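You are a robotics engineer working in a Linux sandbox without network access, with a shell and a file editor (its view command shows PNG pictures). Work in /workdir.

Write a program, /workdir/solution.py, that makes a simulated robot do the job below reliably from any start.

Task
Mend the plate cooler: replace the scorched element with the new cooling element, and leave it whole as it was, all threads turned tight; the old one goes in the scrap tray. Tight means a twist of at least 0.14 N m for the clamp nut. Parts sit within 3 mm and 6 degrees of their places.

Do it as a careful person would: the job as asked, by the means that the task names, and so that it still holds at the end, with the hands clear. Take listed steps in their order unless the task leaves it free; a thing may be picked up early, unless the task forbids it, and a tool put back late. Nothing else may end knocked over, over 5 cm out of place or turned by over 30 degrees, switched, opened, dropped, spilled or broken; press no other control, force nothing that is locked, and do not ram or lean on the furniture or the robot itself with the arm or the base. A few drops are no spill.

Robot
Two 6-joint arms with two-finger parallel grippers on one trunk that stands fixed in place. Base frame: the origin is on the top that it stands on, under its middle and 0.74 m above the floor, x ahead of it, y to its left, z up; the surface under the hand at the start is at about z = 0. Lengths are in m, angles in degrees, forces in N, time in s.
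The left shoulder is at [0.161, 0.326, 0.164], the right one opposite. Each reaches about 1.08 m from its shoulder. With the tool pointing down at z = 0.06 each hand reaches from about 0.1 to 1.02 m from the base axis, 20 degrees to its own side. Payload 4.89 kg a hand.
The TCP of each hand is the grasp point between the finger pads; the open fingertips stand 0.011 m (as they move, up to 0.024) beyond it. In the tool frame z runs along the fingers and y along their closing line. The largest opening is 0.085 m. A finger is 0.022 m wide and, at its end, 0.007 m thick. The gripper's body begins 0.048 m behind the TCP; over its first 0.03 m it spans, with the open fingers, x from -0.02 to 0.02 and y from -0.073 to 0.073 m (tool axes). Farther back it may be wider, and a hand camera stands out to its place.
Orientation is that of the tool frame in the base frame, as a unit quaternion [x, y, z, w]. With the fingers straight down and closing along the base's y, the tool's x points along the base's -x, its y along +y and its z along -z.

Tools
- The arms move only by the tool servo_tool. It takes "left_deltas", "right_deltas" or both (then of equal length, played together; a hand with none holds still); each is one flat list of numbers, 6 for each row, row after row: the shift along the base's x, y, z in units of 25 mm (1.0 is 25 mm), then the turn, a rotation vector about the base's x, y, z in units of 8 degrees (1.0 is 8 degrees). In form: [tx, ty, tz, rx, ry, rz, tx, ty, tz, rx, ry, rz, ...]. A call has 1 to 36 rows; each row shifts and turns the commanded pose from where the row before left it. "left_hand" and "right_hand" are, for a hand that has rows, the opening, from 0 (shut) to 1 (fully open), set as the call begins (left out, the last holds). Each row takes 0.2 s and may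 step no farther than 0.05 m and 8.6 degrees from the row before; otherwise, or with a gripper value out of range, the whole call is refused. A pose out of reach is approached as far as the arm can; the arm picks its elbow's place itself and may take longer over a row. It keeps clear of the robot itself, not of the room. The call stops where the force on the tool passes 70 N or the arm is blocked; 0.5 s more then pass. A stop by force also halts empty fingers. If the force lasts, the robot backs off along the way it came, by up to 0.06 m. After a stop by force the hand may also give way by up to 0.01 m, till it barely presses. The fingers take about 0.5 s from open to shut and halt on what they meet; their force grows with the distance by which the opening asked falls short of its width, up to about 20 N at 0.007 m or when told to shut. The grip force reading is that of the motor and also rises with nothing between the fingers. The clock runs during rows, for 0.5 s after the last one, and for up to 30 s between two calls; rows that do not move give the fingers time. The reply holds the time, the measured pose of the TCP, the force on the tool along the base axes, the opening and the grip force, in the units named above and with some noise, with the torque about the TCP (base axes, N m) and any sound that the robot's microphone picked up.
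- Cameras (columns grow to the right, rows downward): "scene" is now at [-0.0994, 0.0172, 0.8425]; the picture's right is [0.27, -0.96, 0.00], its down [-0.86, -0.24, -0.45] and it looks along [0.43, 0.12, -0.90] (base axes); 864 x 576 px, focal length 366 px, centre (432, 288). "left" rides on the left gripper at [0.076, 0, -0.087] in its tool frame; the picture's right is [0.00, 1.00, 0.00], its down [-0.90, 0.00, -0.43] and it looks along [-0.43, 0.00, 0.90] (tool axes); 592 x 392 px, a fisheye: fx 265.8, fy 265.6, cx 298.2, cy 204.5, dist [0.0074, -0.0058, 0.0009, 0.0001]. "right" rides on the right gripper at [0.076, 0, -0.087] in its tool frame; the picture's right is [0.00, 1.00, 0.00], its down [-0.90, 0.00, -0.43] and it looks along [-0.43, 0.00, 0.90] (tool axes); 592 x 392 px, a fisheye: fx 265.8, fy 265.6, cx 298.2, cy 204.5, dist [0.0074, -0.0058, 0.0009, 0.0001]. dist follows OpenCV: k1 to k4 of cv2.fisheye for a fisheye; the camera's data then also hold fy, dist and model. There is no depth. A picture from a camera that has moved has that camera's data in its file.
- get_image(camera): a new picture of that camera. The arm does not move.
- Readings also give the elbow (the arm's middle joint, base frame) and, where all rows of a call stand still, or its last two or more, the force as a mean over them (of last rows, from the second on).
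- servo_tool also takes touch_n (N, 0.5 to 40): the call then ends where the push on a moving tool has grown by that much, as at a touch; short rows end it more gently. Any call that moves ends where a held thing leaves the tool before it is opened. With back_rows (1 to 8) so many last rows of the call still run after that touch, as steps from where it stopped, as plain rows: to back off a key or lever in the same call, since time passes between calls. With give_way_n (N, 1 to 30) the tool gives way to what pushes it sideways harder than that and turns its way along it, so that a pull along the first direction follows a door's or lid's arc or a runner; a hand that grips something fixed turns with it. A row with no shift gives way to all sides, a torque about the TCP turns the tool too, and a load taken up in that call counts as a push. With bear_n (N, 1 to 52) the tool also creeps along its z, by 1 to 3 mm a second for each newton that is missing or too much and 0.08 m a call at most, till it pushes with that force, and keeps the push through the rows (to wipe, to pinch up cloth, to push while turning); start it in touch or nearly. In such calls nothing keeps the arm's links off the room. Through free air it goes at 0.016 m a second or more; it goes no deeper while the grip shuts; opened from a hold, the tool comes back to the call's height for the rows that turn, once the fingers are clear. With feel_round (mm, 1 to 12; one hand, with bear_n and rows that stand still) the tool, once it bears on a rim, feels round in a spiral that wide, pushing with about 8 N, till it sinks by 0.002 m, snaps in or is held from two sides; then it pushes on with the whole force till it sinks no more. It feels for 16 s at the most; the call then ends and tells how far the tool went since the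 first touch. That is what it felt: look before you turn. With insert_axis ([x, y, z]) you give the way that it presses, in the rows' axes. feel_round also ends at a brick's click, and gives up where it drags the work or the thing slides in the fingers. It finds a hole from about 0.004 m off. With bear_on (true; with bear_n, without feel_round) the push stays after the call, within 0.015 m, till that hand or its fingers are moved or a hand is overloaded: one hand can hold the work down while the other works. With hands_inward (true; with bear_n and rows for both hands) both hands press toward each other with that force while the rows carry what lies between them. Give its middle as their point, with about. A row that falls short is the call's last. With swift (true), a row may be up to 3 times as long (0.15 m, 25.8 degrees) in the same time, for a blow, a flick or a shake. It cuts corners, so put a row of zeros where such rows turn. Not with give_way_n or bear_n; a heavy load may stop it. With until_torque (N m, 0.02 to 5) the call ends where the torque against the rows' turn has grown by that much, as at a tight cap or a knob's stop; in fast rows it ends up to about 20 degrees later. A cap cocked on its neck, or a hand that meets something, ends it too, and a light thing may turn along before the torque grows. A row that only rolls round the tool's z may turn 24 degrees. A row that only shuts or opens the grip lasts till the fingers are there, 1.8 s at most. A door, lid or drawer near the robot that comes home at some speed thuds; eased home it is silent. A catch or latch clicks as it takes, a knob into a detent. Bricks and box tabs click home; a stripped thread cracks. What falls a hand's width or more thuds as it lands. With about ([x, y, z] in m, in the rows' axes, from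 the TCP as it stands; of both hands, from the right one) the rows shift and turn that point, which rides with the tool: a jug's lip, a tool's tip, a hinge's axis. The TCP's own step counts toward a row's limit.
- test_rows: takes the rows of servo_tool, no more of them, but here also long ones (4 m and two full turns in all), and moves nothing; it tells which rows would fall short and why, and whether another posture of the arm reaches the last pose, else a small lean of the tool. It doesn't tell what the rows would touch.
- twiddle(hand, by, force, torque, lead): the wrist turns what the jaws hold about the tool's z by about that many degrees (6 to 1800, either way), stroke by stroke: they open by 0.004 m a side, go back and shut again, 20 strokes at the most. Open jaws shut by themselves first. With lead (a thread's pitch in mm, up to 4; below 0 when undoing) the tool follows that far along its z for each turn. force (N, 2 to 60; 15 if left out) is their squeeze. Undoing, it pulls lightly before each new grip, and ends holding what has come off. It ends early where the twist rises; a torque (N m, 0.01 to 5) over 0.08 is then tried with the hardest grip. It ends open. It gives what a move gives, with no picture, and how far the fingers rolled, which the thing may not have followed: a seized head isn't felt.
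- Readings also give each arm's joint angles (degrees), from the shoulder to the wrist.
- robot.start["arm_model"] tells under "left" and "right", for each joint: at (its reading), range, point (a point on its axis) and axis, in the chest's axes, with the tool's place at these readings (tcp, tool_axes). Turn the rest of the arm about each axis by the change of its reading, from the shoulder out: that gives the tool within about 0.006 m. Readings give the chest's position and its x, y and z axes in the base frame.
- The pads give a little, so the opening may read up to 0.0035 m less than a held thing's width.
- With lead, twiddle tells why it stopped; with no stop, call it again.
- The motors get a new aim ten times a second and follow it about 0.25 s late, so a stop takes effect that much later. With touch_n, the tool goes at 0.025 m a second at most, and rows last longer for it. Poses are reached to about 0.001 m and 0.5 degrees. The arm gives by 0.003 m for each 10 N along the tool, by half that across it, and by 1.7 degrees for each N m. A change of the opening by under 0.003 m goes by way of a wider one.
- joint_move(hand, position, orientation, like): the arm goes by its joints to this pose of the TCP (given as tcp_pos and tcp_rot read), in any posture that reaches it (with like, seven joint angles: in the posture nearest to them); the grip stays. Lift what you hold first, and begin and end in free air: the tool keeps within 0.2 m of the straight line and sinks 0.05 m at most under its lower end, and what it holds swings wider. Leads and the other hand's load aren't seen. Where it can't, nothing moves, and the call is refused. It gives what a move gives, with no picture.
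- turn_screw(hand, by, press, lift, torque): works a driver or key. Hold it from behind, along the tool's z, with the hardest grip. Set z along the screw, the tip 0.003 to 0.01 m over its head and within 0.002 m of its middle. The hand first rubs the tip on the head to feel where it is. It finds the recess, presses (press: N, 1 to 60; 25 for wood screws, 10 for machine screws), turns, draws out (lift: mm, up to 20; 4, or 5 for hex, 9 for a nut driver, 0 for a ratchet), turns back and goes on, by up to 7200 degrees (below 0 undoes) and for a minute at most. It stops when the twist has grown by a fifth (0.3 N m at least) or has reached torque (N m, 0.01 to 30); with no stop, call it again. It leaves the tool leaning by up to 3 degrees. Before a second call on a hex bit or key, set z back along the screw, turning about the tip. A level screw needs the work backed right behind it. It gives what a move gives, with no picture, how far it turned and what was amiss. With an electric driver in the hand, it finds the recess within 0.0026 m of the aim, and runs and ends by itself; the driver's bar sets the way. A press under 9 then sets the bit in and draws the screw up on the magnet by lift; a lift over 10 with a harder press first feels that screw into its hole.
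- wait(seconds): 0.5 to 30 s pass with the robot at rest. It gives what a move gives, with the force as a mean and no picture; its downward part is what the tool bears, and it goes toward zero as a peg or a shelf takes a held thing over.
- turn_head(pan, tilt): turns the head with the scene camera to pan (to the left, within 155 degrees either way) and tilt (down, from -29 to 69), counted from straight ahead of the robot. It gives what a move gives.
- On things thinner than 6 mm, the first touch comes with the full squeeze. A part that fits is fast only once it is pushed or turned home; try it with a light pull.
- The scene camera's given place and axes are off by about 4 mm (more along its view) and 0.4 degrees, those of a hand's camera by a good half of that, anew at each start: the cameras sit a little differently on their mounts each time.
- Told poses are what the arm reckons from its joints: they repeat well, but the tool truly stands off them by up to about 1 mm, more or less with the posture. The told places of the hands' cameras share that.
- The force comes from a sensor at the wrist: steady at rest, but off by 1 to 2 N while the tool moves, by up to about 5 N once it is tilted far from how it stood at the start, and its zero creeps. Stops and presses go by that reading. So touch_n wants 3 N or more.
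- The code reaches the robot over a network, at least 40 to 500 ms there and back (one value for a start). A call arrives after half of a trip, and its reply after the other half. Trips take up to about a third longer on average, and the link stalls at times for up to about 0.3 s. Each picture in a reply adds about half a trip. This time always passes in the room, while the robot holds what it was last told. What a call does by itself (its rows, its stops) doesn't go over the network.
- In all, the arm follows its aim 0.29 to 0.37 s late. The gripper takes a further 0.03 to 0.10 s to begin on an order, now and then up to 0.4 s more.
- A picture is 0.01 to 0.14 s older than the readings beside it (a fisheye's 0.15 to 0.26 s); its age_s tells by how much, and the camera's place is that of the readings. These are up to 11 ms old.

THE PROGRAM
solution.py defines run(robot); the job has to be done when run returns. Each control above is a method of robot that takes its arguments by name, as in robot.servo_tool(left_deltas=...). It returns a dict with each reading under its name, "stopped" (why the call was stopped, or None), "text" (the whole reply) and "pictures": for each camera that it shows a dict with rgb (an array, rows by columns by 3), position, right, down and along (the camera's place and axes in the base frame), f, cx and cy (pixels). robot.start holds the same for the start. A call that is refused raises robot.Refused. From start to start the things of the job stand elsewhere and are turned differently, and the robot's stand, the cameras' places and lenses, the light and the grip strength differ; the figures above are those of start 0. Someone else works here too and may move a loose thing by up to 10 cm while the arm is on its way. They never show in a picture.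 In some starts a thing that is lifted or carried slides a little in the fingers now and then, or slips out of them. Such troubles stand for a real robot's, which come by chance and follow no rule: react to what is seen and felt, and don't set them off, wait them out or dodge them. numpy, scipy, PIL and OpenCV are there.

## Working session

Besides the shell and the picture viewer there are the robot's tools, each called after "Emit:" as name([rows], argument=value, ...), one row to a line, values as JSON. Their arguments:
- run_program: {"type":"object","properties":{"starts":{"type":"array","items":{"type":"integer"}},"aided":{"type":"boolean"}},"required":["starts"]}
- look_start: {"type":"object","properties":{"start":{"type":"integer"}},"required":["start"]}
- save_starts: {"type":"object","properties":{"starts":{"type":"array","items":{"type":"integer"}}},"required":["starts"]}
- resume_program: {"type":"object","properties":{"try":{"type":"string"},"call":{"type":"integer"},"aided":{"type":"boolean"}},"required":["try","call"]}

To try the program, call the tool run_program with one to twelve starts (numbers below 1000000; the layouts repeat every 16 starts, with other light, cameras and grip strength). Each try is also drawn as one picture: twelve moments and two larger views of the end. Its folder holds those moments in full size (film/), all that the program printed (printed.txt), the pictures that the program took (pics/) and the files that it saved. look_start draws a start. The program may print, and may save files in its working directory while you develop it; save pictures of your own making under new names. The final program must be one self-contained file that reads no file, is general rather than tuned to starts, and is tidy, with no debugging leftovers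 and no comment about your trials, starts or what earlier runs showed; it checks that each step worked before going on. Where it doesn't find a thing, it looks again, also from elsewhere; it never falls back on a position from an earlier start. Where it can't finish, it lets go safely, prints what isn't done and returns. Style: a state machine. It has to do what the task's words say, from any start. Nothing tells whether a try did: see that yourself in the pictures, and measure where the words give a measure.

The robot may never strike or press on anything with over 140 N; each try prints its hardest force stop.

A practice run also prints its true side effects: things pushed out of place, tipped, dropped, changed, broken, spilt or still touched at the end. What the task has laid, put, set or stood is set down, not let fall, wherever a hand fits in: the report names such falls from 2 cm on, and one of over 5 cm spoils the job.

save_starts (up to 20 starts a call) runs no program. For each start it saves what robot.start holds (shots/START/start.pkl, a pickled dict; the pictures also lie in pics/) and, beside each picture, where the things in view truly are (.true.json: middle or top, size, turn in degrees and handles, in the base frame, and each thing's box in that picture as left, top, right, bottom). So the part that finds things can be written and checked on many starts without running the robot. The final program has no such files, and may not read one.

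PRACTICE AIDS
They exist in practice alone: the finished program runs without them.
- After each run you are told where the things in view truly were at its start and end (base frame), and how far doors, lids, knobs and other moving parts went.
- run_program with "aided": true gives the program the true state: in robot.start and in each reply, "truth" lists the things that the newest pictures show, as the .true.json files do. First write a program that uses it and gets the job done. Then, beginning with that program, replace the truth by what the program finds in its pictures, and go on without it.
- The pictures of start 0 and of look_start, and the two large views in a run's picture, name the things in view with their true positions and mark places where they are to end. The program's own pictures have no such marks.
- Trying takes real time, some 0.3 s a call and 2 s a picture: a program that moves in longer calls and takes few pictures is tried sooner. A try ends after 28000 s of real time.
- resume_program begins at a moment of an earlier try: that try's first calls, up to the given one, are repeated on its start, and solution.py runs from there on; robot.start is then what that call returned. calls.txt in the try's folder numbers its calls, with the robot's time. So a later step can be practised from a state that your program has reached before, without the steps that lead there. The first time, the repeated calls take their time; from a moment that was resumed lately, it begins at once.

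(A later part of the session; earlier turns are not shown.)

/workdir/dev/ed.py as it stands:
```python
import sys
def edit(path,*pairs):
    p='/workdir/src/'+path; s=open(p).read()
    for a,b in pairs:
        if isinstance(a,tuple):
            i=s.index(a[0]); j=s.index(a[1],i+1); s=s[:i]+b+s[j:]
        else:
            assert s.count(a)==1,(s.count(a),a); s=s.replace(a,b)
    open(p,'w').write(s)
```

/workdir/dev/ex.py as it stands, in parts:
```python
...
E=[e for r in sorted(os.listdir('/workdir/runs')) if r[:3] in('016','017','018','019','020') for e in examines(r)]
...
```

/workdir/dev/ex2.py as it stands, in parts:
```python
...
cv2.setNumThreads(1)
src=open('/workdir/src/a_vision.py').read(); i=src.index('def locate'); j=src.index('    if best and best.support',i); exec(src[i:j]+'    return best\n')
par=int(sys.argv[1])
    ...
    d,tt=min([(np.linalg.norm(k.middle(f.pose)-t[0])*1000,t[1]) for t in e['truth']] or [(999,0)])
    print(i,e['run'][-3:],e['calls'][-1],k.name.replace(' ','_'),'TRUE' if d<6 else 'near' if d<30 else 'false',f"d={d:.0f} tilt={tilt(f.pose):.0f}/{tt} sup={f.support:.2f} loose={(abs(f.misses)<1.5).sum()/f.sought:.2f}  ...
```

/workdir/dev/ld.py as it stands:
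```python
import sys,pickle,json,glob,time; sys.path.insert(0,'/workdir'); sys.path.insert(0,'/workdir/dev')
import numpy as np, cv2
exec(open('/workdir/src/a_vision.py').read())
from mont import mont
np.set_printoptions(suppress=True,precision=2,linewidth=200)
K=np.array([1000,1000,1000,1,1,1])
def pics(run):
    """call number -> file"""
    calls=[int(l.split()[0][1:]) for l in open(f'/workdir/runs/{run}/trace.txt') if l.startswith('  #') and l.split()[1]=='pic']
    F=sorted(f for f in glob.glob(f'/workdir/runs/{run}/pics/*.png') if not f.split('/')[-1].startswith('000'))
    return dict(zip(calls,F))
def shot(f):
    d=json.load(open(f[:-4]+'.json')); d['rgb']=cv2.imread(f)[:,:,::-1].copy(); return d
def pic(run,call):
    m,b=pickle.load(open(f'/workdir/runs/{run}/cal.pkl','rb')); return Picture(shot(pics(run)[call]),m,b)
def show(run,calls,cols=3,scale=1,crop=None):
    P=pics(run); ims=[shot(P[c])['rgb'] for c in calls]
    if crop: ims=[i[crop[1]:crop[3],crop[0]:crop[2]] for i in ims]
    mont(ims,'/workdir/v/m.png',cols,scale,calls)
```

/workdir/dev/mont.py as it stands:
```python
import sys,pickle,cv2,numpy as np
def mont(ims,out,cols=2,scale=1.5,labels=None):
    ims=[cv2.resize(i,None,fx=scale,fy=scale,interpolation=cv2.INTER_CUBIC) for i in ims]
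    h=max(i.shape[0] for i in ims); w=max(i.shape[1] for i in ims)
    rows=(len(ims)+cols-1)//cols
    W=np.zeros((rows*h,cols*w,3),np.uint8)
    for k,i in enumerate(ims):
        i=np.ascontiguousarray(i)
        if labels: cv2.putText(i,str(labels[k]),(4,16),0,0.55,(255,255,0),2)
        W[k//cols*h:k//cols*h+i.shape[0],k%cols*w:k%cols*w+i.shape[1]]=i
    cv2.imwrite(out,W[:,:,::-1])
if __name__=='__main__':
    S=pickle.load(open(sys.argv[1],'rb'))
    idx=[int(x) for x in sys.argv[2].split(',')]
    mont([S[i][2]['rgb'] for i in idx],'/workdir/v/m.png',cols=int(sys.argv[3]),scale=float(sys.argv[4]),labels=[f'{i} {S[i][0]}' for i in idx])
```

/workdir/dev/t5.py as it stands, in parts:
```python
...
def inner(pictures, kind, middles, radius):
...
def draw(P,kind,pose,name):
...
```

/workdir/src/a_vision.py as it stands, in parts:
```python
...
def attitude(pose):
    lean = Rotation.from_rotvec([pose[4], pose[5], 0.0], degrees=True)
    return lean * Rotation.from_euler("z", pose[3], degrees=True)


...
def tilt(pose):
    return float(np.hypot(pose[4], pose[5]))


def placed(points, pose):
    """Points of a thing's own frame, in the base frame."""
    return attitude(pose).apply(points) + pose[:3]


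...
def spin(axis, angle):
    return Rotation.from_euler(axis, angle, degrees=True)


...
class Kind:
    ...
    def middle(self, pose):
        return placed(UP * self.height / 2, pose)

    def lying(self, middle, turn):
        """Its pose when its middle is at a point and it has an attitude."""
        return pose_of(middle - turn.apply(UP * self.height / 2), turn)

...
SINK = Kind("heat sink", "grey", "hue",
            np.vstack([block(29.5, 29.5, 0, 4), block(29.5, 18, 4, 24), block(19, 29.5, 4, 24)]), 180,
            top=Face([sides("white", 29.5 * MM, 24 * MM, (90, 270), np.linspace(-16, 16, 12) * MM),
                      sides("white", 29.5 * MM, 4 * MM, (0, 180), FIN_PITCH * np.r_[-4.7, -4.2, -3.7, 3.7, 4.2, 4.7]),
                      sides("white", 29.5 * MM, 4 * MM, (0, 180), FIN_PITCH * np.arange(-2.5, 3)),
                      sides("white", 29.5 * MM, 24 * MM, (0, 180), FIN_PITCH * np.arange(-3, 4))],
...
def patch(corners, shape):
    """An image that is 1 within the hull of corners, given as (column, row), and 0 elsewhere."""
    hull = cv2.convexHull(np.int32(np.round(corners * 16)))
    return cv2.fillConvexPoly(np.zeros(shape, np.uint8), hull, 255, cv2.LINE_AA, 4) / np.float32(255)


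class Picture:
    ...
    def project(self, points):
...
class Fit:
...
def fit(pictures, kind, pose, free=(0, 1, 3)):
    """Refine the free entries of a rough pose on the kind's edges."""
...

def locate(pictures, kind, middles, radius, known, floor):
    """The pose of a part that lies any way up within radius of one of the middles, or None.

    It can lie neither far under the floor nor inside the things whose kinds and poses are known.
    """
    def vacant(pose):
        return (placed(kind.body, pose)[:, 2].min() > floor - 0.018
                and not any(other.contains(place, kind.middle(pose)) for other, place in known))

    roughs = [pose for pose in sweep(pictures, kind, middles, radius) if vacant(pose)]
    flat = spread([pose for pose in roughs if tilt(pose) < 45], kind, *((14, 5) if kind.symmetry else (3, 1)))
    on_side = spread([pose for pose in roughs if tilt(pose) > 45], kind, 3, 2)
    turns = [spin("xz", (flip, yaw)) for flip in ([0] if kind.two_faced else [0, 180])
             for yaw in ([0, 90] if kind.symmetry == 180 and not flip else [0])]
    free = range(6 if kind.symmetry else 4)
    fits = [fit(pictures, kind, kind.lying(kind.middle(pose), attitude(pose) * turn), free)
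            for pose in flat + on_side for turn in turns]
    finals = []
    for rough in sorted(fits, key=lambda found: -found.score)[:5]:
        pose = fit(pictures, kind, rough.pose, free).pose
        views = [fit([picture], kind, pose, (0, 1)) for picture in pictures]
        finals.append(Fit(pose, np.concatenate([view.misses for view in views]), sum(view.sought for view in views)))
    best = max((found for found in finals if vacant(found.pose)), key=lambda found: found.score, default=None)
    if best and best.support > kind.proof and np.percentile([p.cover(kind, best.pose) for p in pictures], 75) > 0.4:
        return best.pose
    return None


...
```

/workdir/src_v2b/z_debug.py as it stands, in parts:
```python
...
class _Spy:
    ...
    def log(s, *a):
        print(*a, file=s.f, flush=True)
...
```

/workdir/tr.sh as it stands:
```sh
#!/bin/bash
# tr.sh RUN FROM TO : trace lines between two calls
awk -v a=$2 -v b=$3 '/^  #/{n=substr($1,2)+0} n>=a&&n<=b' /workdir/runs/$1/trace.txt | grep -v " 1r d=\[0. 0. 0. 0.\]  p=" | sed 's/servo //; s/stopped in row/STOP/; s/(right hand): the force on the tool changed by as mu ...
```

```bash
cd /workdir; ./tr.sh 019_start125 398 442 230; ./tr.sh 019_start134 255 430 200 | grep -v "^ #[0-9]* pic $" | grep -v " t=.*{'h': 0.0}"
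```

```text
 #398 t=646 1r d=[0. 0. 0. 0.] {'h': 0.0} p=[284.2 -172.1 34.1] [0 0 0] F=[-0.4, 0.8, 0.6] Tz=0.01 w=39.9 g=44.3 
 #400 pic 
STATE scrap scorched element left=9 call=400 real=843
 #401 t=650 10r d=[0. -0.1 149. 0.1] p=[284.1 -172.2 182.3] [0 0 0] F=[-0.4, 0.7, -0.9] Tz=-0.03 w=39.9 g=45.3 
 #402 t=652 5r d=[61.4 122. 0.3 0.3] p=[346.3 -49.8 183.5] [0 0 0] F=[0.1, 0.6, -0.4] Tz=0.0 w=39.9 g=45.3 
 #403 t=653 1r d=[-0.3 -0.2 -2.2 0. ] p=[345.4 -50.5 181.5] [0 0 0] F=[0.3, 0.3, -0.3] Tz=0.01 w=39.9 g=44.7 
 #405 pic scorchedelement:[346,-50,161],-90.0,0
 search scrap tray [[269.7, -50.4, 11.1, 0.0]]
 fit scrap tray [269.74, -50.5, 10.75, -0.07, 0.03, -0.14] 0.88
 #406 t=655 3r d=[-75.9 -0.1 1.7 0.1] p=[272.4 -50.7 182.6] [0 0 0] F=[-0.2, 0.3, -1.1] Tz=0.0 w=0.0 g=35.4 STOP 3 (right hand): the held thing left the tool; the commanded pose is now the measured one ['heard: thud']
PRINT Trying again: the scorched element has slipped out of the fingers.
STATE search scorched element left=9 call=406 real=852
 #407 t=657 3r d=[46. 0. 48.5 0. ] {'h': 0.0} p=[317.9 -50.2 231.6] [0 0 0] F=[-0.7, 0.6, -1.5] Tz=0.0 w=0.0 g=36.7 
 #409 pic scorchedelement:[278,-48,17],-95.0,0
 sightings scorched element [[278.0, -48.5, 13.6], [288.8, 116.4, 13.6], [282.2, -44.2, 13.6]]
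 #410 t=660 3r d=[24.8 -68.2 -48.3 0. ] {'h': 0.0} p=[343.4 -118.3 183.7] [0 0 0] F=[-0.4, 1.5, -0.6] Tz=0.01 w=0.0 g=36.2 
 #412 pic 
 #413 t=663 4r d=[-65.4 69.8 -0.3 0. ] {'h': 0.0} p=[277.5 -48. 183.2] [0 0 0] F=[-0.4, 0.7, -1.0] Tz=0.01 w=0.0 g=36.3 
 #415 pic 
 #416 t=666 4r d=[65.1 69.7 -0.1 0. ] {'h': 0.0} p=[343.5 21.3 182.2] [0 0 0] F=[-0.5, 1.0, -0.1] Tz=0.0 w=0.0 g=36.5 
 #418 pic 
 #419 t=668 3r d=[29.6 -69.8 0.5 0. ] {'h': 0.0} p=[372.9 -48.4 183.2] [0 0 0] F=[0.2, 1.0, 0.0] Tz=0.0 w=0.0 g=36.2 
 #421 pic 
 locate scorched element line [278.0, -48.5, 14.1]..[265.8, -48.9, 124.1] r=0.022 -> [277.8, -48.4, 14.5, -4.8, -0.5, -0.7] mid [277.8, -48.4, 17.0] tilt 1
STATE pick_up scorched element left=9 call=421 real=883
 best_grasp [277.8, -48.4, 37.5, -4.8, 0.0, 0.0] pitch 0->0 snug True cost 0.0
 #422 t=678 4r d=[-95. -0.1 -0. -4.8] {'h': 0.0} p=[278.1 -48.8 183.4] [-5 0 0] F=[0.2, 0.1, -0.9] Tz=0.01 w=0.0 g=35.8 
 #423 t=680 7r d=[-0.1 0.2 -134.1 0.1] p=[277.9 -48.7 48.8] [-5 0 0] F=[-0.7, 1.1, 0.7] Tz=0.01 w=0.0 g=36.1 
 #424 t=681 3r d=[-0. 0.1 -8.9 0.1] {'touch_n': 3.0} p=[278.1 -48.6 43.2] [-5 0 0] F=[-0.1, 1.8, 1.1] Tz=0.03 w=0.0 g=35.8 STOP 3 
 probe 0.1
 #425 t=684 10r d=[-0. 0. 139.9 0. ] p=[277.7 -48.7 183.6] [-5 0 0] F=[0.3, 0.1, -0.5] Tz=0.0 w=0.0 g=36.2 
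 #426 t=686 1r d=[0. 0.1 -0.2 0.1] {'h': 0.62} p=[277.7 -48.7 183.4] [-5 0 0] F=[-0.1, 0.0, -0.2] Tz=-0.01 w=52.8 g=0.1 
 #427 t=687 2r d=[0. 0.1 -25.1 0. ] p=[277.9 -48.8 157.3] [-5 0 0] F=[-0.4, 1.0, 0.2] Tz=0.01 w=52.8 g=0.2 
 #429 pic 
 fit scorched element [277.43, -48.46, 14.6, -4.91, 0.0, -0.0] 1.00
 fit scorched element [277.43, -48.46, 14.6, -4.91, 0.0, -0.0] 1.00
 cover scorched element 0.90
 #430 t=689 2r d=[-0.1 0.2 25.4 0. ] p=[278.1 -48.5 183. ] [-5 0 0] F=[0.1, -0.3, -1.3] Tz=0.01 w=52.8 g=0.1 
 #431 t=690 1r d=[-0.5 -0. 0. -0.1] {'h': 0.62} p=[278.1 -48.4 183. ] [-5 0 0] F=[0.3, -0.5, -1.4] Tz=-0.01 w=52.8 g=0.1 
 #432 t=692 7r d=[0. 0. -136.5 0. ] p=[277.1 -48.4 46.2] [-5 0 0] F=[-1.1, 0.6, 1.0] Tz=0.01 w=52.8 g=0.1 
 #433 t=693 2r d=[0.1 -0. -8.8 0. ] {'touch_n': 6.0} p=[277.8 -48.1 37.5] [-5 0 0] F=[-0.6, 0.8, -0.5] Tz=0.01 w=52.8 g=0.0 
 #434 t=695 1r d=[0. 0. 0. 0.] {'h': 0.0} p=[277.9 -48.1 37.6] [-5 0 0] F=[-0.5, 0.5, -0.4] Tz=0.0 w=39.9 g=44.6 
 #436 pic 
STATE scrap scorched element left=9 call=436 real=904
 #437 t=699 10r d=[-0.1 -0.1 145.5 -0. ] p=[277.6 -48.2 183.7] [-5 0 0] F=[-0.3, 0.4, -1.3] Tz=-0.01 w=39.9 g=44.2 
 #438 t=700 3r d=[68.2 -2. -0.2 5. ] p=[345.9 -50.2 183.1] [0 0 0] F=[-0.7, 0.5, -1.4] Tz=-0.01 w=39.9 g=44.7 
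 #439 t=701 1r d=[-0.1 -0.1 -2. -0. ] p=[345.4 -50. 181.2] [0 0 0] F=[-0.2, 0.5, -0.2] Tz=0.01 w=39.9 g=44.8 
 #441 pic scorchedelement:[346,-50,161],-90.0,1
 search scrap tray [[269.7, -50.5, 11.1, 0.0]]
 fit scrap tray [269.62, -50.24, 11.01, -0.03, 0.18, -0.17] 0.88
 #442 t=704 3r d=[-75.5 -0.1 1.9 -0. ] p=[270. -50.8 183.7] [0 0 0] F=[0.1, 0.6, 0.4] Tz=0.0 w=39.9 g=44.9 
 #257 t=461 20r d=[-0.1 0.2 96.4 -0. ] {'touch_n': 3.5} p=[301.4 168.7 157.8] [0 0 0] F=[-0.2, 1.0, -1.9] Tz=-0.01 w=58.9 g=28.2 
STATE lay_aside heat sink left=10 call=257 real=644
 best_grasp [375.7, -55.5, 32.0, 0.1, 0.0, 0.0] pitch 0->0 snug True cost 0.0
 best_grasp [375.7, -55.5, 32.0, 90.1, 0.0, 0.0] pitch 0->0 snug True cost 0.5
 best_grasp [375.7, -55.5, 32.0, 0.1, 0.0, -0.0] pitch 0->0 snug True cost 0.0
 best_grasp [375.7, -55.5, 32.0, 90.1, 0.0, -0.0] pitch 0->0 snug True cost 0.5
 #258 t=463 5r d=[46.7 -140.3 0.2 -0. ] p=[348.1 28.4 157.9] [0 0 0] F=[-0.3, 1.0, -0.8] Tz=0.01 w=58.9 g=29.3 
DROP heat sink (10, 'carry', 0.6309818473665502)
PRINT drop heat sink carry
 #259 t=464 2r d=[18.7 -56. 0.3 -0. ] {'h': 0.76} p=[367.6 -27.7 158.1] [0 0 0] F=[-0.2, 1.8, -0.3] Tz=0.0 w=65.5 g=0.2 ['heard: thud']
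 #260 t=466 1r d=[9. -27.9 0.2 -0. ] p=[375.4 -55.4 158.3] [0 0 0] F=[-1.0, 0.9, -0.6] Tz=0.01 w=65.5 g=0.1 
PRINT Trying again: the heat sink has slipped out of the fingers.
STATE search heat sink left=10 call=261 real=651
 #262 t=469 2r d=[0.5 -0.1 25.2 -0. ] p=[376.3 -55.2 183.6] [0 0 0] F=[-0.6, 1.2, -0.5] Tz=-0.02 w=0.0 g=23.0 
 #265 pic heatsink:[362,28,33],-101.0,21 clampnut:[369,50,20],155.0,20 scorchedelement:[301,169,39],-90.0,0
 sightings heat sink [[337.1, 171.1, 23.5], [338.3, 176.7, 23.5], [369.7, 37.5, 23.5], [521.9, 86.5, 23.5], [357.9, -277.1, 23.5]]
 locate heat sink line [336.7, 178.1, 14.5]..[340.9, 92.3, 124.5] r=0.022 -> [349.2, 153.2, 48.3, 101.4, 0.4, -94.5] mid [337.3, 153.1, 47.4] tilt 94
STATE pick_up heat sink left=10 call=277 real=684
 best_grasp [344.4, 154.8, 56.4, -0.2, -11.1, -4.5] pitch 0->0 snug False cost 69.8
 #278 t=500 4r d=[-93.6 -3.2 0.3 -0.2] {'h': 0.84} p=[339.6 167.4 184. ] [0 -11 -5] F=[-1.1, 0.5, -0.1] Tz=0.03 w=71.9 g=0.1 
 #280 t=506 22r d=[0. -0.3 -65.9 0. ] {'touch_n': 5.0} p=[339.5 167.3 117.8] [0 -11 -5] F=[-1.1, 1.3, -0.4] Tz=0.01 w=71.9 g=0.1 
 #281 t=509 13r d=[4.9 -12.3 -61.6 0. ] {'touch_n': 6.0} p=[343.1 160.3 77.4] [0 -11 -4] F=[-0.8, 0.9, -0.5] Tz=0.01 w=71.9 g=0.2 STOP 11 
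PRINT Trying again: the fingers met something on their way round the heat sink.
STATE search heat sink left=10 call=281 real=699
 #282 t=512 8r d=[1.7 -4.2 105.9 0. ] p=[344.1 155.3 183.4] [0 -11 -4] F=[-0.6, 1.4, -0.9] Tz=-0.01 w=71.9 g=0.0 
 sightings heat sink [[318.1, 135.9, 23.5], [287.6, 132.9, 23.5], [371.1, 25.6, 23.5], [438.2, 295.5, 23.5]]
 locate heat sink line [318.0, 135.4, 14.5]..[319.8, 141.2, 124.5] r=0.022 -> None
 #299 t=549 36r d=[0.3 -0.1 -106.5 -0.1] {'touch_n': 3.0} p=[301.8 169.2 75.5] [0 0 0] F=[-0.8, 0.6, 0.1] Tz=0.0 w=0.0 g=23.7 
 #300 t=551 3r d=[-0.1 -0. -8.3 -0.1] {'touch_n': 3.0} p=[301.8 169.2 67.2] [0 0 0] F=[-1.2, 1.4, 0.1] Tz=0.01 w=0.0 g=23.3 
 probe None
 #301 t=553 8r d=[-0.1 -0. 115.8 -0.1] p=[301.5 168.9 183.6] [0 0 0] F=[-0.1, 0.8, -0.4] Tz=0.0 w=0.0 g=23.3 
 locate heat sink line [286.5, 132.4, 14.5]..[299.8, 139.3, 124.5] r=0.022 -> None
 locate heat sink line [372.5, 21.8, 14.5]..[354.5, 69.0, 124.5] r=0.022 -> None
 locate heat sink line [441.7, 300.0, 14.5]..[398.4, 245.8, 124.5] r=0.022 -> None
 locate heat sink line [349.2, 153.2, 14.5]..[349.2, 153.2, 124.5] r=0.05 -> None
 locate heat sink line [301.5, 169.2, 34.5]..[301.5, 169.2, 124.5] r=0.022 -> None
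 #362 t=674 3r d=[-60.1 -0. 50.2 -0.3] p=[337.7 169. 281.2] [0 0 0] F=[-0.9, 0.7, 0.2] Tz=-0.01 w=0.0 g=23.3 
 sightings heat sink [[268.8, 153.7, 23.5], [319.3, 203.1, 23.5], [372.6, 26.6, 23.5], [432.6, 303.5, 23.5]]
 locate heat sink line [268.9, 153.4, 14.5]..[267.7, 157.5, 124.5] r=0.022 -> None
 locate heat sink line [320.7, 204.1, 14.5]..[303.3, 192.3, 124.5] r=0.022 -> None
 #389 t=728 7r d=[-70.1 180.3 50.1 0. ] p=[332.6 375.2 281.5] [0 0 0] F=[-0.4, 0.4, -0.5] Tz=-0.01 w=0.0 g=23.3 
 sightings heat sink [[265.6, 174.0, 23.5], [243.8, 654.7, 23.5], [249.4, 632.8, 23.5]]
 locate heat sink line [265.7, 168.8, 14.5]..[263.8, 232.5, 124.5] r=0.022 -> None
 locate heat sink line [243.4, 662.1, 14.5]..[248.5, 571.7, 124.5] r=0.022 -> None
 locate heat sink line [249.2, 639.6, 14.5]..[252.4, 556.2, 124.5] r=0.022 -> [240.4, 663.1, 25.6, 127.5, 39.0, 170.6] mid [241.5, 662.8, 13.7] tilt 175
STATE pick_up heat sink left=10 call=427 real=1162
 best_grasp [240.7, 663.0, 22.2, 206.7, -1.1, -4.9] pitch 0->0 snug False cost inf
PRINT Stopping: the heat sink lies out of reach.
STATE give_up heat sink left=10 call=427 real=1162
PRINT Not done: take off the heat sink, scrap the scorched element, fit the new element, fit the heat sink, fit the fan, fit the guard, fit the collar, fit the collar, fit the clamp nut, fit the clamp
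STATE withdraw heat sink left=10 call=427 real=1162
 #428 t=805 6r d=[-0.2 -0.2 86.2 0.1] p=[279.9 391.4 270.1] [0 0 0] F=[-0.5, 0.4, -0.3] Tz=-0.01 w=0.0 g=22.9 
```

```bash
cd /workdir/dev; python -c "
from ld import *
P=pics('019_start134'); c=[k for k in P if 260<k<430]; print(c)
show('019_start134',c[:1]+c[1:5:3]+c[9:11]+c[-4:][:1],3,1)"
```

```text
[265, 268, 271, 274, 277, 285, 288, 291, 294, 297, 304, 307, 310, 313, 316, 319, 322, 325, 328, 331, 334, 337, 340, 343, 346, 349, 352, 355, 358, 361, 364, 367, 370, 373, 376, 379, 382, 385, 388, 391, 394, 397, 400, 403, 406, 409, 412, 415, 418, 421, 424, 427]
```

View /workdir/v/m.png

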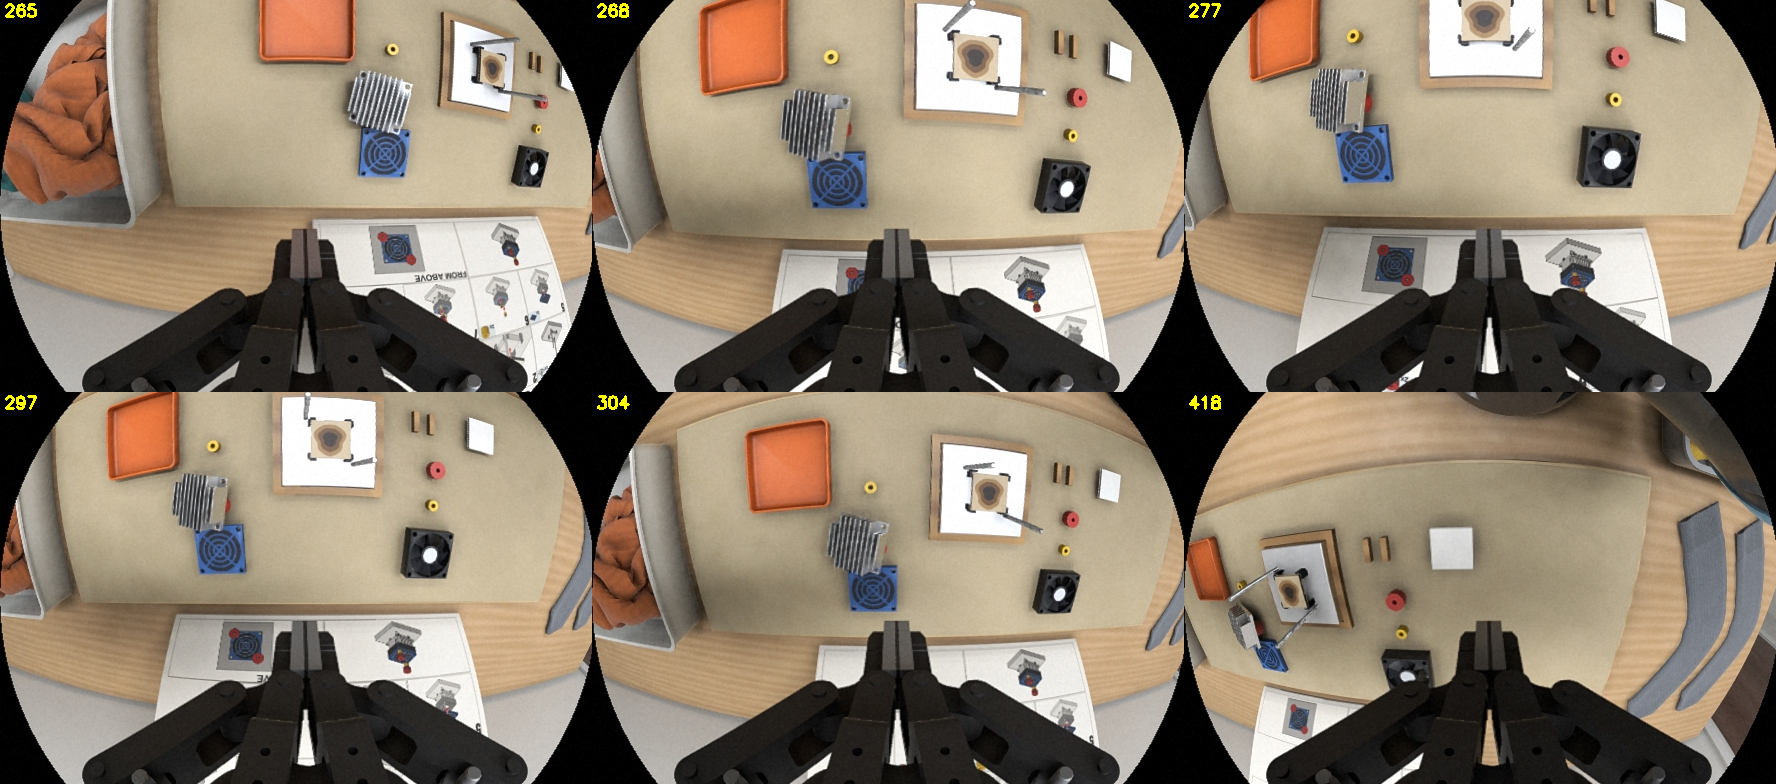

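```bash
cd /workdir/dev; cat t5.py; python - <<'P'
from ex import *
for i,e in enumerate(E):
    if e['run'][:3]=='019' and e['kind'] is SINK: print(i,e['run'],e['calls'][-1],e['old'],[(t[0]*1000,t[1]) for t in e['truth']],e['line'][1]*1000)
P
```

```text
from ld import *
def inner(pictures, kind, middles, radius):
    roughs = sweep(pictures, kind, middles, radius)
    flat = spread([pose for pose in roughs if tilt(pose) < 45], kind, *((14, 5) if kind.symmetry else (3, 1)))
    on_side = spread([pose for pose in roughs if tilt(pose) > 45], kind, 3, 2)
    for p in on_side: print('rough',kind.middle(p)*1000,p[3:])
    turns = [spin("xz", (flip, yaw)) for flip in ([0] if kind.two_faced else [0, 180]) for yaw in ([0, 90] if kind.symmetry == 180 and not flip else [0])]
    free = range(6 if kind.symmetry else 4)
    fits = [fit(pictures, kind, kind.lying(kind.middle(pose), attitude(pose) * turn), free) for pose in flat + on_side for turn in turns]
    out=[]
    for rough in sorted(fits, key=lambda found: -found.score)[:5]:
        pose = fit(pictures, kind, rough.pose, free).pose
        views = [fit([picture], kind, pose, (0, 1)) for picture in pictures]
        f=Fit(pose, np.concatenate([view.misses for view in views]), sum(view.sought for view in views)); out.append(f)
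        print(kind.middle(pose)*1000,pose[3:],round(tilt(pose)),'sup',round(f.support,2),'score',round(f.score),'cover',np.array([p.cover(kind,pose) for p in pictures]))
    return out
def draw(P,kind,pose,name):
    ims=[]
    for p in P:
        u=p.project(kind.middle(pose)); r=60; z=3
        for src in (np.clip(p.rgb*130,0,255), np.repeat(np.clip(p.channel(kind.channel)*400+100,0,255)[...,None],3,2)):
            im=cv2.resize(cv2.getRectSubPix(np.uint8(src),(2*r,2*r),(float(u[0]),float(u[1]))),None,fx=z,fy=z,interpolation=cv2.INTER_CUBIC)
            for e in kind.edges(attitude(pose).inv().apply(p.position-pose[:3]),True):
                for q in p.project(placed(e.points,pose)): cv2.circle(im,tuple(np.int32((q-u+r)*z)),1,(255,0,255),-1)
            ims.append(im)
    mont(ims[::2]+ims[1::2],'/workdir/v/m.png',len(P),1,list(range(2*len(P))))
if __name__=='__main__':
    r='018_start113'; P=[pic(r,c) for c in (415,418,421,424)]
    out=inner(P,SINK,[np.array([.3,.065,z]) for z in np.arange(.015,.125,.01)],.022)
    draw(P,SINK,max(out,key=lambda f:f.score).pose,'a')
236 019_start126 276 True [(array([354.,  16.,  32.]), 18)] [337.48 176.13  24.4 ]
237 019_start126 296 False [(array([354.,  16.,  32.]), 18)] [282.69 202.92  24.4 ]
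238 019_start126 312 True [(array([354.,  16.,  32.]), 18)] [317.98 203.02  24.4 ]
239 019_start126 332 False [(array([354.,  16.,  32.]), 18)] [300.3 168.7  44.4]
240 019_start126 351 False [(array([354.,  16.,  32.]), 18)] [315.01 201.99  24.4 ]
241 019_start126 363 False [(array([354.,  16.,  32.]), 18)] [266.18 151.62  24.4 ]
242 019_start126 375 False [(array([354.,  16.,  32.]), 18)] [432.96 304.96  24.4 ]
243 019_start126 387 True [(array([354.,  16.,  32.]), 18)] [362.19  11.7   24.4 ]
244 019_start126 468 True [(array([390., -55.,  23.]), 0)] [390.75 -55.85  24.4 ]
272 019_start129 483 True [(array([300., -54.,  23.]), 0)] [299.8  -53.68  24.1 ]
273 019_start129 509 True [(array([ 324., -133.,   23.]), 0)] [ 323.09 -132.84   24.1 ]
280 019_start130 418 True [(array([441., -55.,  23.]), 0)] [445.24 -48.7   23.9 ]
297 019_start132 281 True [(array([375., -55.,  23.]), 0)] [375.45 -54.35  24.2 ]
310 019_start134 277 True [(array([362.,  28.,  33.]), 21)] [337.08 170.3   24.5 ]
311 019_start134 297 False [(array([362.,  28.,  33.]), 21)] [318.16 135.93  24.5 ]
312 019_start134 313 False [(array([362.,  28.,  33.]), 21)] [287.71 133.03  24.5 ]
313 019_start134 325 False [(array([362.,  28.,  33.]), 21)] [370.86  26.09  24.5 ]
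314 019_start134 337 False [(array([362.,  28.,  33.]), 21)] [437.76 295.07  24.5 ]
315 019_start134 349 False [(array([362.,  28.,  33.]), 21)] [349.2 153.2  24.5]
316 019_start134 361 False [(array([362.,  28.,  33.]), 21)] [301.5 169.2  44.5]
317 019_start134 376 False [(array([362.,  28.,  33.]), 21)] [268.79 153.77  24.5 ]
318 019_start134 388 False [(array([362.,  28.,  33.]), 21)] [319.12 203.03  24.5 ]
319 019_start134 403 False [(array([362.,  28.,  33.]), 21)] [265.53 174.59  24.5 ]
320 019_start134 415 False [(array([362.,  28.,  33.]), 21)] [243.86 653.88  24.5 ]
321 019_start134 427 True [(array([362.,  28.,  33.]), 21)] [249.49 632.02  24.5 ]
```

```bash
cd /workdir/dev; python - <<'P'
from ex import *
import t5
e=E[313]; P=[pic(e['run'],c) for c in e['calls']]
out=t5.inner(P,SINK,e['line'],e['radius'])
t5.draw(P,SINK,max(out,key=lambda f:f.score).pose,'a')
P
```

```text
rough [361.44  27.33  14.5 ] [120.   -45.    77.94]
rough [365.13  27.33  14.5 ] [110.   -30.78  84.57]
rough [367.38  34.07  34.5 ] [160.   -84.57  30.78]
[362.63  27.34  33.23] [78.89 19.62 -4.62] 20 sup 0.44 score -18 cover [0.93 0.8  0.7  0.86]
[362.58  25.97  26.14] [-132.62 -150.86   78.44] 170 sup 0.39 score -16 cover [0.92 0.81 0.7  0.88]
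[365.26  33.24  28.89] [167.17 -98.58  19.71] 101 sup 0.35 score -20 cover [0.93 0.86 0.86 0.93]
[362.65  25.97  26.16] [-129.14 -153.1    73.3 ] 170 sup 0.4 score -14 cover [0.92 0.81 0.7  0.88]
[362.65  25.97  26.16] [-129.14 -153.1    73.3 ] 170 sup 0.4 score -14 cover [0.92 0.81 0.7  0.88]
```

View /workdir/v/m.png

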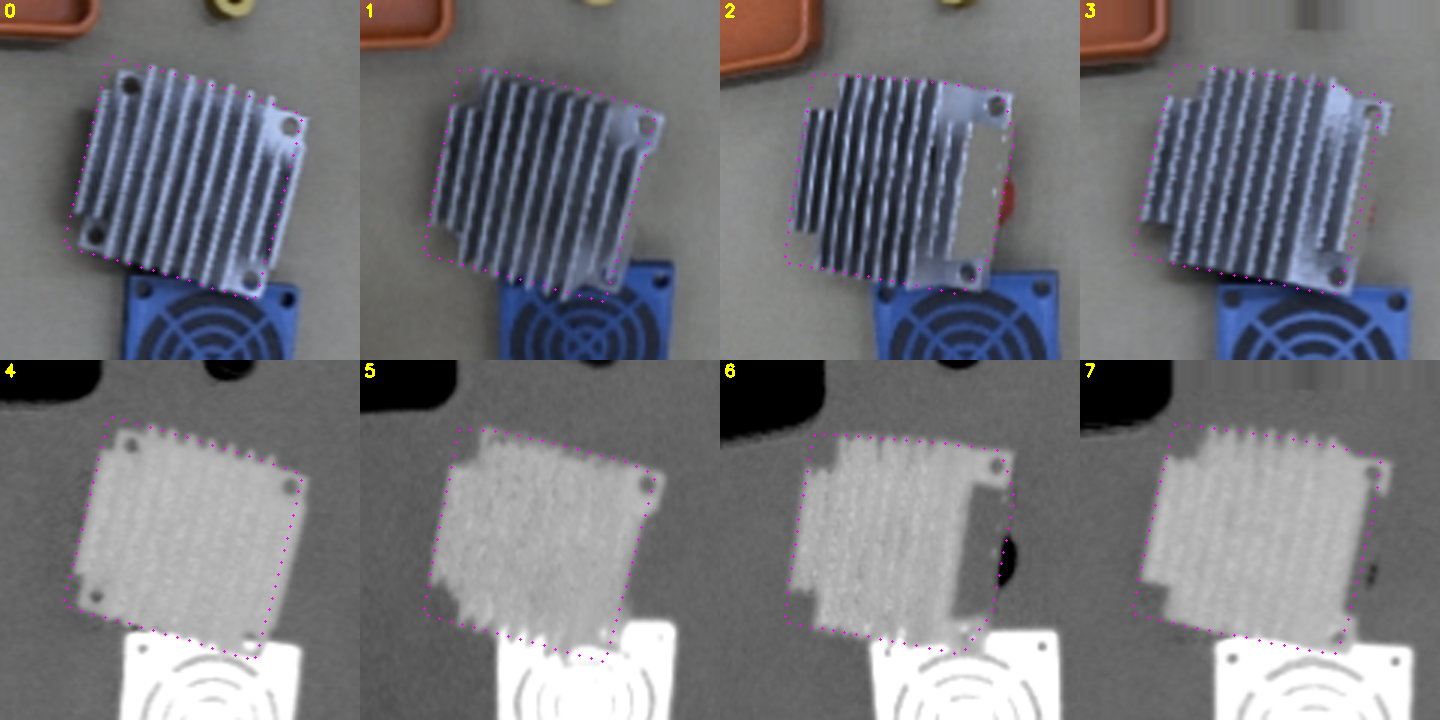

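```bash
cd /workdir; python - <<'P'
import sys; sys.path.insert(0,'/workdir/dev')
from ed import edit
edit('a_vision.py',(('''    turns = [spin("xz", (flip, yaw))''','''    best = max((found for found in finals'''),
'''    turns = [spin("xz", (flip, yaw)) for flip in ([0] if kind.two_faced else [0, 180])
             for yaw in ([0, 90] if kind.symmetry == 180 else [0])]
    free, poses, finals = range(6 if kind.symmetry else 4), flat + on_side, []
    for _ in range(2):
        fits = [fit(pictures, kind, kind.lying(kind.middle(pose), attitude(pose) * turn), free)
                for pose in poses for turn in turns]
        poses = [found.pose for found in sorted(fits, key=lambda found: -found.score)[:5]]
    for pose in poses:
        views = [fit([picture], kind, pose, (0, 1)) for picture in pictures]
        finals.append(Fit(pose, np.concatenate([view.misses for view in views]), sum(view.sought for view in views)))
'''))
P
sed -n '/^def locate/,/^def shows/p' src/a_vision.py; cd dev; cat > ex4.py <<'P'
from ex import *
cv2.setNumThreads(1)
src=open('/workdir/src/a_vision.py').read(); i=src.index('def locate'); j=src.index('    if best and best.support',i); exec(src[i:j]+'    return best\n')
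par=int(sys.argv[1])
def tex(p,k,pose):
    w=patch(p.project(placed(k.body,pose)),p.clear.shape)*p.clear
    w=cv2.erode(w,np.ones((5,5)))
    l=np.log(p.rgb[...,2]+.05); h=abs(cv2.GaussianBlur(l,(0,0),.7)-cv2.GaussianBlur(l,(0,0),2.5))
    return np.median(h[w>.9]) if (w>.9).any() else 0
for i,e in enumerate(E):
    if e['kind'] is not SINK or i%2!=par: continue
    P=[pic(e['run'],c) for c in e['calls']]; k=e['kind']; f=locate(P,k,e['line'],e['radius'],e['taken'],e['cooler'][2])
    if f is None: continue
    d,tt=min([(np.linalg.norm(k.middle(f.pose)-t[0])*1000,t[1]) for t in e['truth']] or [(999,0)])
    print(i,e['run'][-3:],'TRUE' if d<6 else 'near' if d<30 else 'false',f"d={d:.0f} tilt={tilt(f.pose):.0f}/{tt} sup={f.support:.2f}",np.array([tex(p,k,f.pose)*100 for p in P]).round(1),flush=True)
P
(timeout 575 python ex4.py 0 > /tmp/c0 & timeout 575 python ex4.py 1 > /tmp/c1; wait); sort -n /tmp/c0 /tmp/c1
```

```text
def locate(pictures, kind, middles, radius, known, floor):
    """The pose of a part that lies any way up within radius of one of the middles, or None.

    It can lie neither far under the floor nor inside the things whose kinds and poses are known.
    """
    def vacant(pose):
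        return (placed(kind.body, pose)[:, 2].min() > floor - 0.018
                and not any(other.contains(place, kind.middle(pose)) for other, place in known))

    roughs = [pose for pose in sweep(pictures, kind, middles, radius) if vacant(pose)]
    flat = spread([pose for pose in roughs if tilt(pose) < 45], kind, *((14, 5) if kind.symmetry else (3, 1)))
    on_side = spread([pose for pose in roughs if tilt(pose) > 45], kind, 3, 2)
    turns = [spin("xz", (flip, yaw)) for flip in ([0] if kind.two_faced else [0, 180])
             for yaw in ([0, 90] if kind.symmetry == 180 else [0])]
    free, poses, finals = range(6 if kind.symmetry else 4), flat + on_side, []
    for _ in range(2):
        fits = [fit(pictures, kind, kind.lying(kind.middle(pose), attitude(pose) * turn), free)
                for pose in poses for turn in turns]
        poses = [found.pose for found in sorted(fits, key=lambda found: -found.score)[:5]]
    for pose in poses:
        views = [fit([picture], kind, pose, (0, 1)) for picture in pictures]
        finals.append(Fit(pose, np.concatenate([view.misses for view in views]), sum(view.sought for view in views)))
    best = max((found for found in finals if vacant(found.pose)), key=lambda found: found.score, default=None)
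    if best and best.support > kind.proof and np.percentile([p.cover(kind, best.pose) for p in pictures], 75) > 0.4:
        return best.pose
    return None


def shows_boss(pictures, middle):
20 102 TRUE d=1 tilt=16/17 sup=0.75 [10.5  8.3  2.4  8.8]
21 102 TRUE d=2 tilt=0/0 sup=0.71 [13.6  9.7 14.6  1.4]
30 104 TRUE d=2 tilt=0/0 sup=0.80 [17.3 14.3 16.6  4.5]
42 106 TRUE d=0 tilt=19/19 sup=0.93 [21.6  7.5 17.7  9.5]
43 106 TRUE d=1 tilt=1/0 sup=0.84 [18.9 13.1 19.   5. ]
51 107 TRUE d=1 tilt=0/0 sup=0.86 [14.2 13.5 17.1  4.4]
52 107 TRUE d=2 tilt=0/0 sup=0.86 [17.1 13.9 17.2  5.2]
55 108 TRUE d=2 tilt=1/0 sup=0.83 [15.2 11.5 17.2  4.7]
56 108 TRUE d=2 tilt=1/0 sup=0.85 [17.6 12.7 19.   4.9]
83 110 TRUE d=1 tilt=0/0 sup=0.85 [18.5 13.  20.   4.6]
100 112 TRUE d=1 tilt=0/0 sup=0.83 [15.7 10.9 16.2  4. ]
101 112 TRUE d=1 tilt=1/0 sup=0.75 [15.9 11.  16.3  3.4]
109 113 TRUE d=2 tilt=1/0 sup=0.83 [13.4  9.5 15.1  2.6]
110 113 false d=120 tilt=176/90 sup=0.33 [0.4 0.9 0.4 0.2]
111 113 false d=103 tilt=177/90 sup=0.36 [0.4 1.1 0.7 0.3]
114 113 TRUE d=3 tilt=89/90 sup=0.56 [5.2 2.9 0.9 0.5]
116 113 false d=121 tilt=177/90 sup=0.28 [0.4 1.3 0.4 0.1]
118 113 false d=137 tilt=97/90 sup=0.31 [1.  0.8 0.6 0.1]
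121 113 TRUE d=2 tilt=89/90 sup=0.43 [3.4 1.7 1.  0.3]
125 113 false d=123 tilt=178/90 sup=0.34 [0.3 0.4 0.5 0.3]
127 113 TRUE d=2 tilt=90/90 sup=0.48 [5.4 3.  1.2 1.3]
146 115 TRUE d=3 tilt=0/0 sup=0.83 [13.7 10.4 17.6  3.6]
159 117 TRUE d=2 tilt=0/0 sup=0.83 [10.8  7.9 14.3  2.6]
172 118 false d=118 tilt=178/9 sup=0.30 [0.7 1.4 0.7 0.3]
174 118 TRUE d=1 tilt=7/9 sup=0.75 [12.6 12.5 18.4 10.3]
175 118 TRUE d=1 tilt=0/0 sup=0.80 [16.4 11.5 17.   4.5]
183 119 TRUE d=2 tilt=0/0 sup=0.73 [12.1  7.6 15.8  2.4]
184 119 TRUE d=2 tilt=0/0 sup=0.71 [13.8 10.1 13.8  2. ]
190 120 TRUE d=2 tilt=0/0 sup=0.67 [14.   9.8 12.4  4.3]
191 120 TRUE d=1 tilt=1/0 sup=0.64 [14.  10.4 11.8  4.6]
199 121 TRUE d=1 tilt=1/0 sup=0.85 [15.3 14.8 17.4  4.2]
204 122 TRUE d=2 tilt=1/0 sup=0.62 [11.2  8.9 11.9  2.4]
236 126 false d=171 tilt=86/18 sup=0.40 [1.4 3.3 0.6 0.9]
243 126 near d=8 tilt=0/18 sup=0.47 [19.5 12.9 12.3 14.2]
244 126 TRUE d=2 tilt=1/0 sup=0.68 [13.7  9.2 13.7  3.9]
272 129 TRUE d=1 tilt=0/0 sup=0.78 [15.8 11.5 16.2  4. ]
273 129 TRUE d=1 tilt=1/0 sup=0.79 [14.9 11.1 15.1  4.2]
280 130 TRUE d=1 tilt=0/0 sup=0.85 [17.3 13.2 19.7  5.2]
297 132 TRUE d=1 tilt=1/0 sup=0.84 [19.5 14.  18.5  4.2]
310 134 false d=128 tilt=94/21 sup=0.43 [0.3 1.9 1.1 0.3]
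313 134 TRUE d=1 tilt=20/21 sup=0.82 [22.9 21.2 18.6 18.2]
316 134 false d=173 tilt=176/21 sup=0.33 [2.7 3.8 3.1 2.4]
318 134 false d=178 tilt=178/21 sup=0.41 [2.  3.7 3.7 2.4]
```

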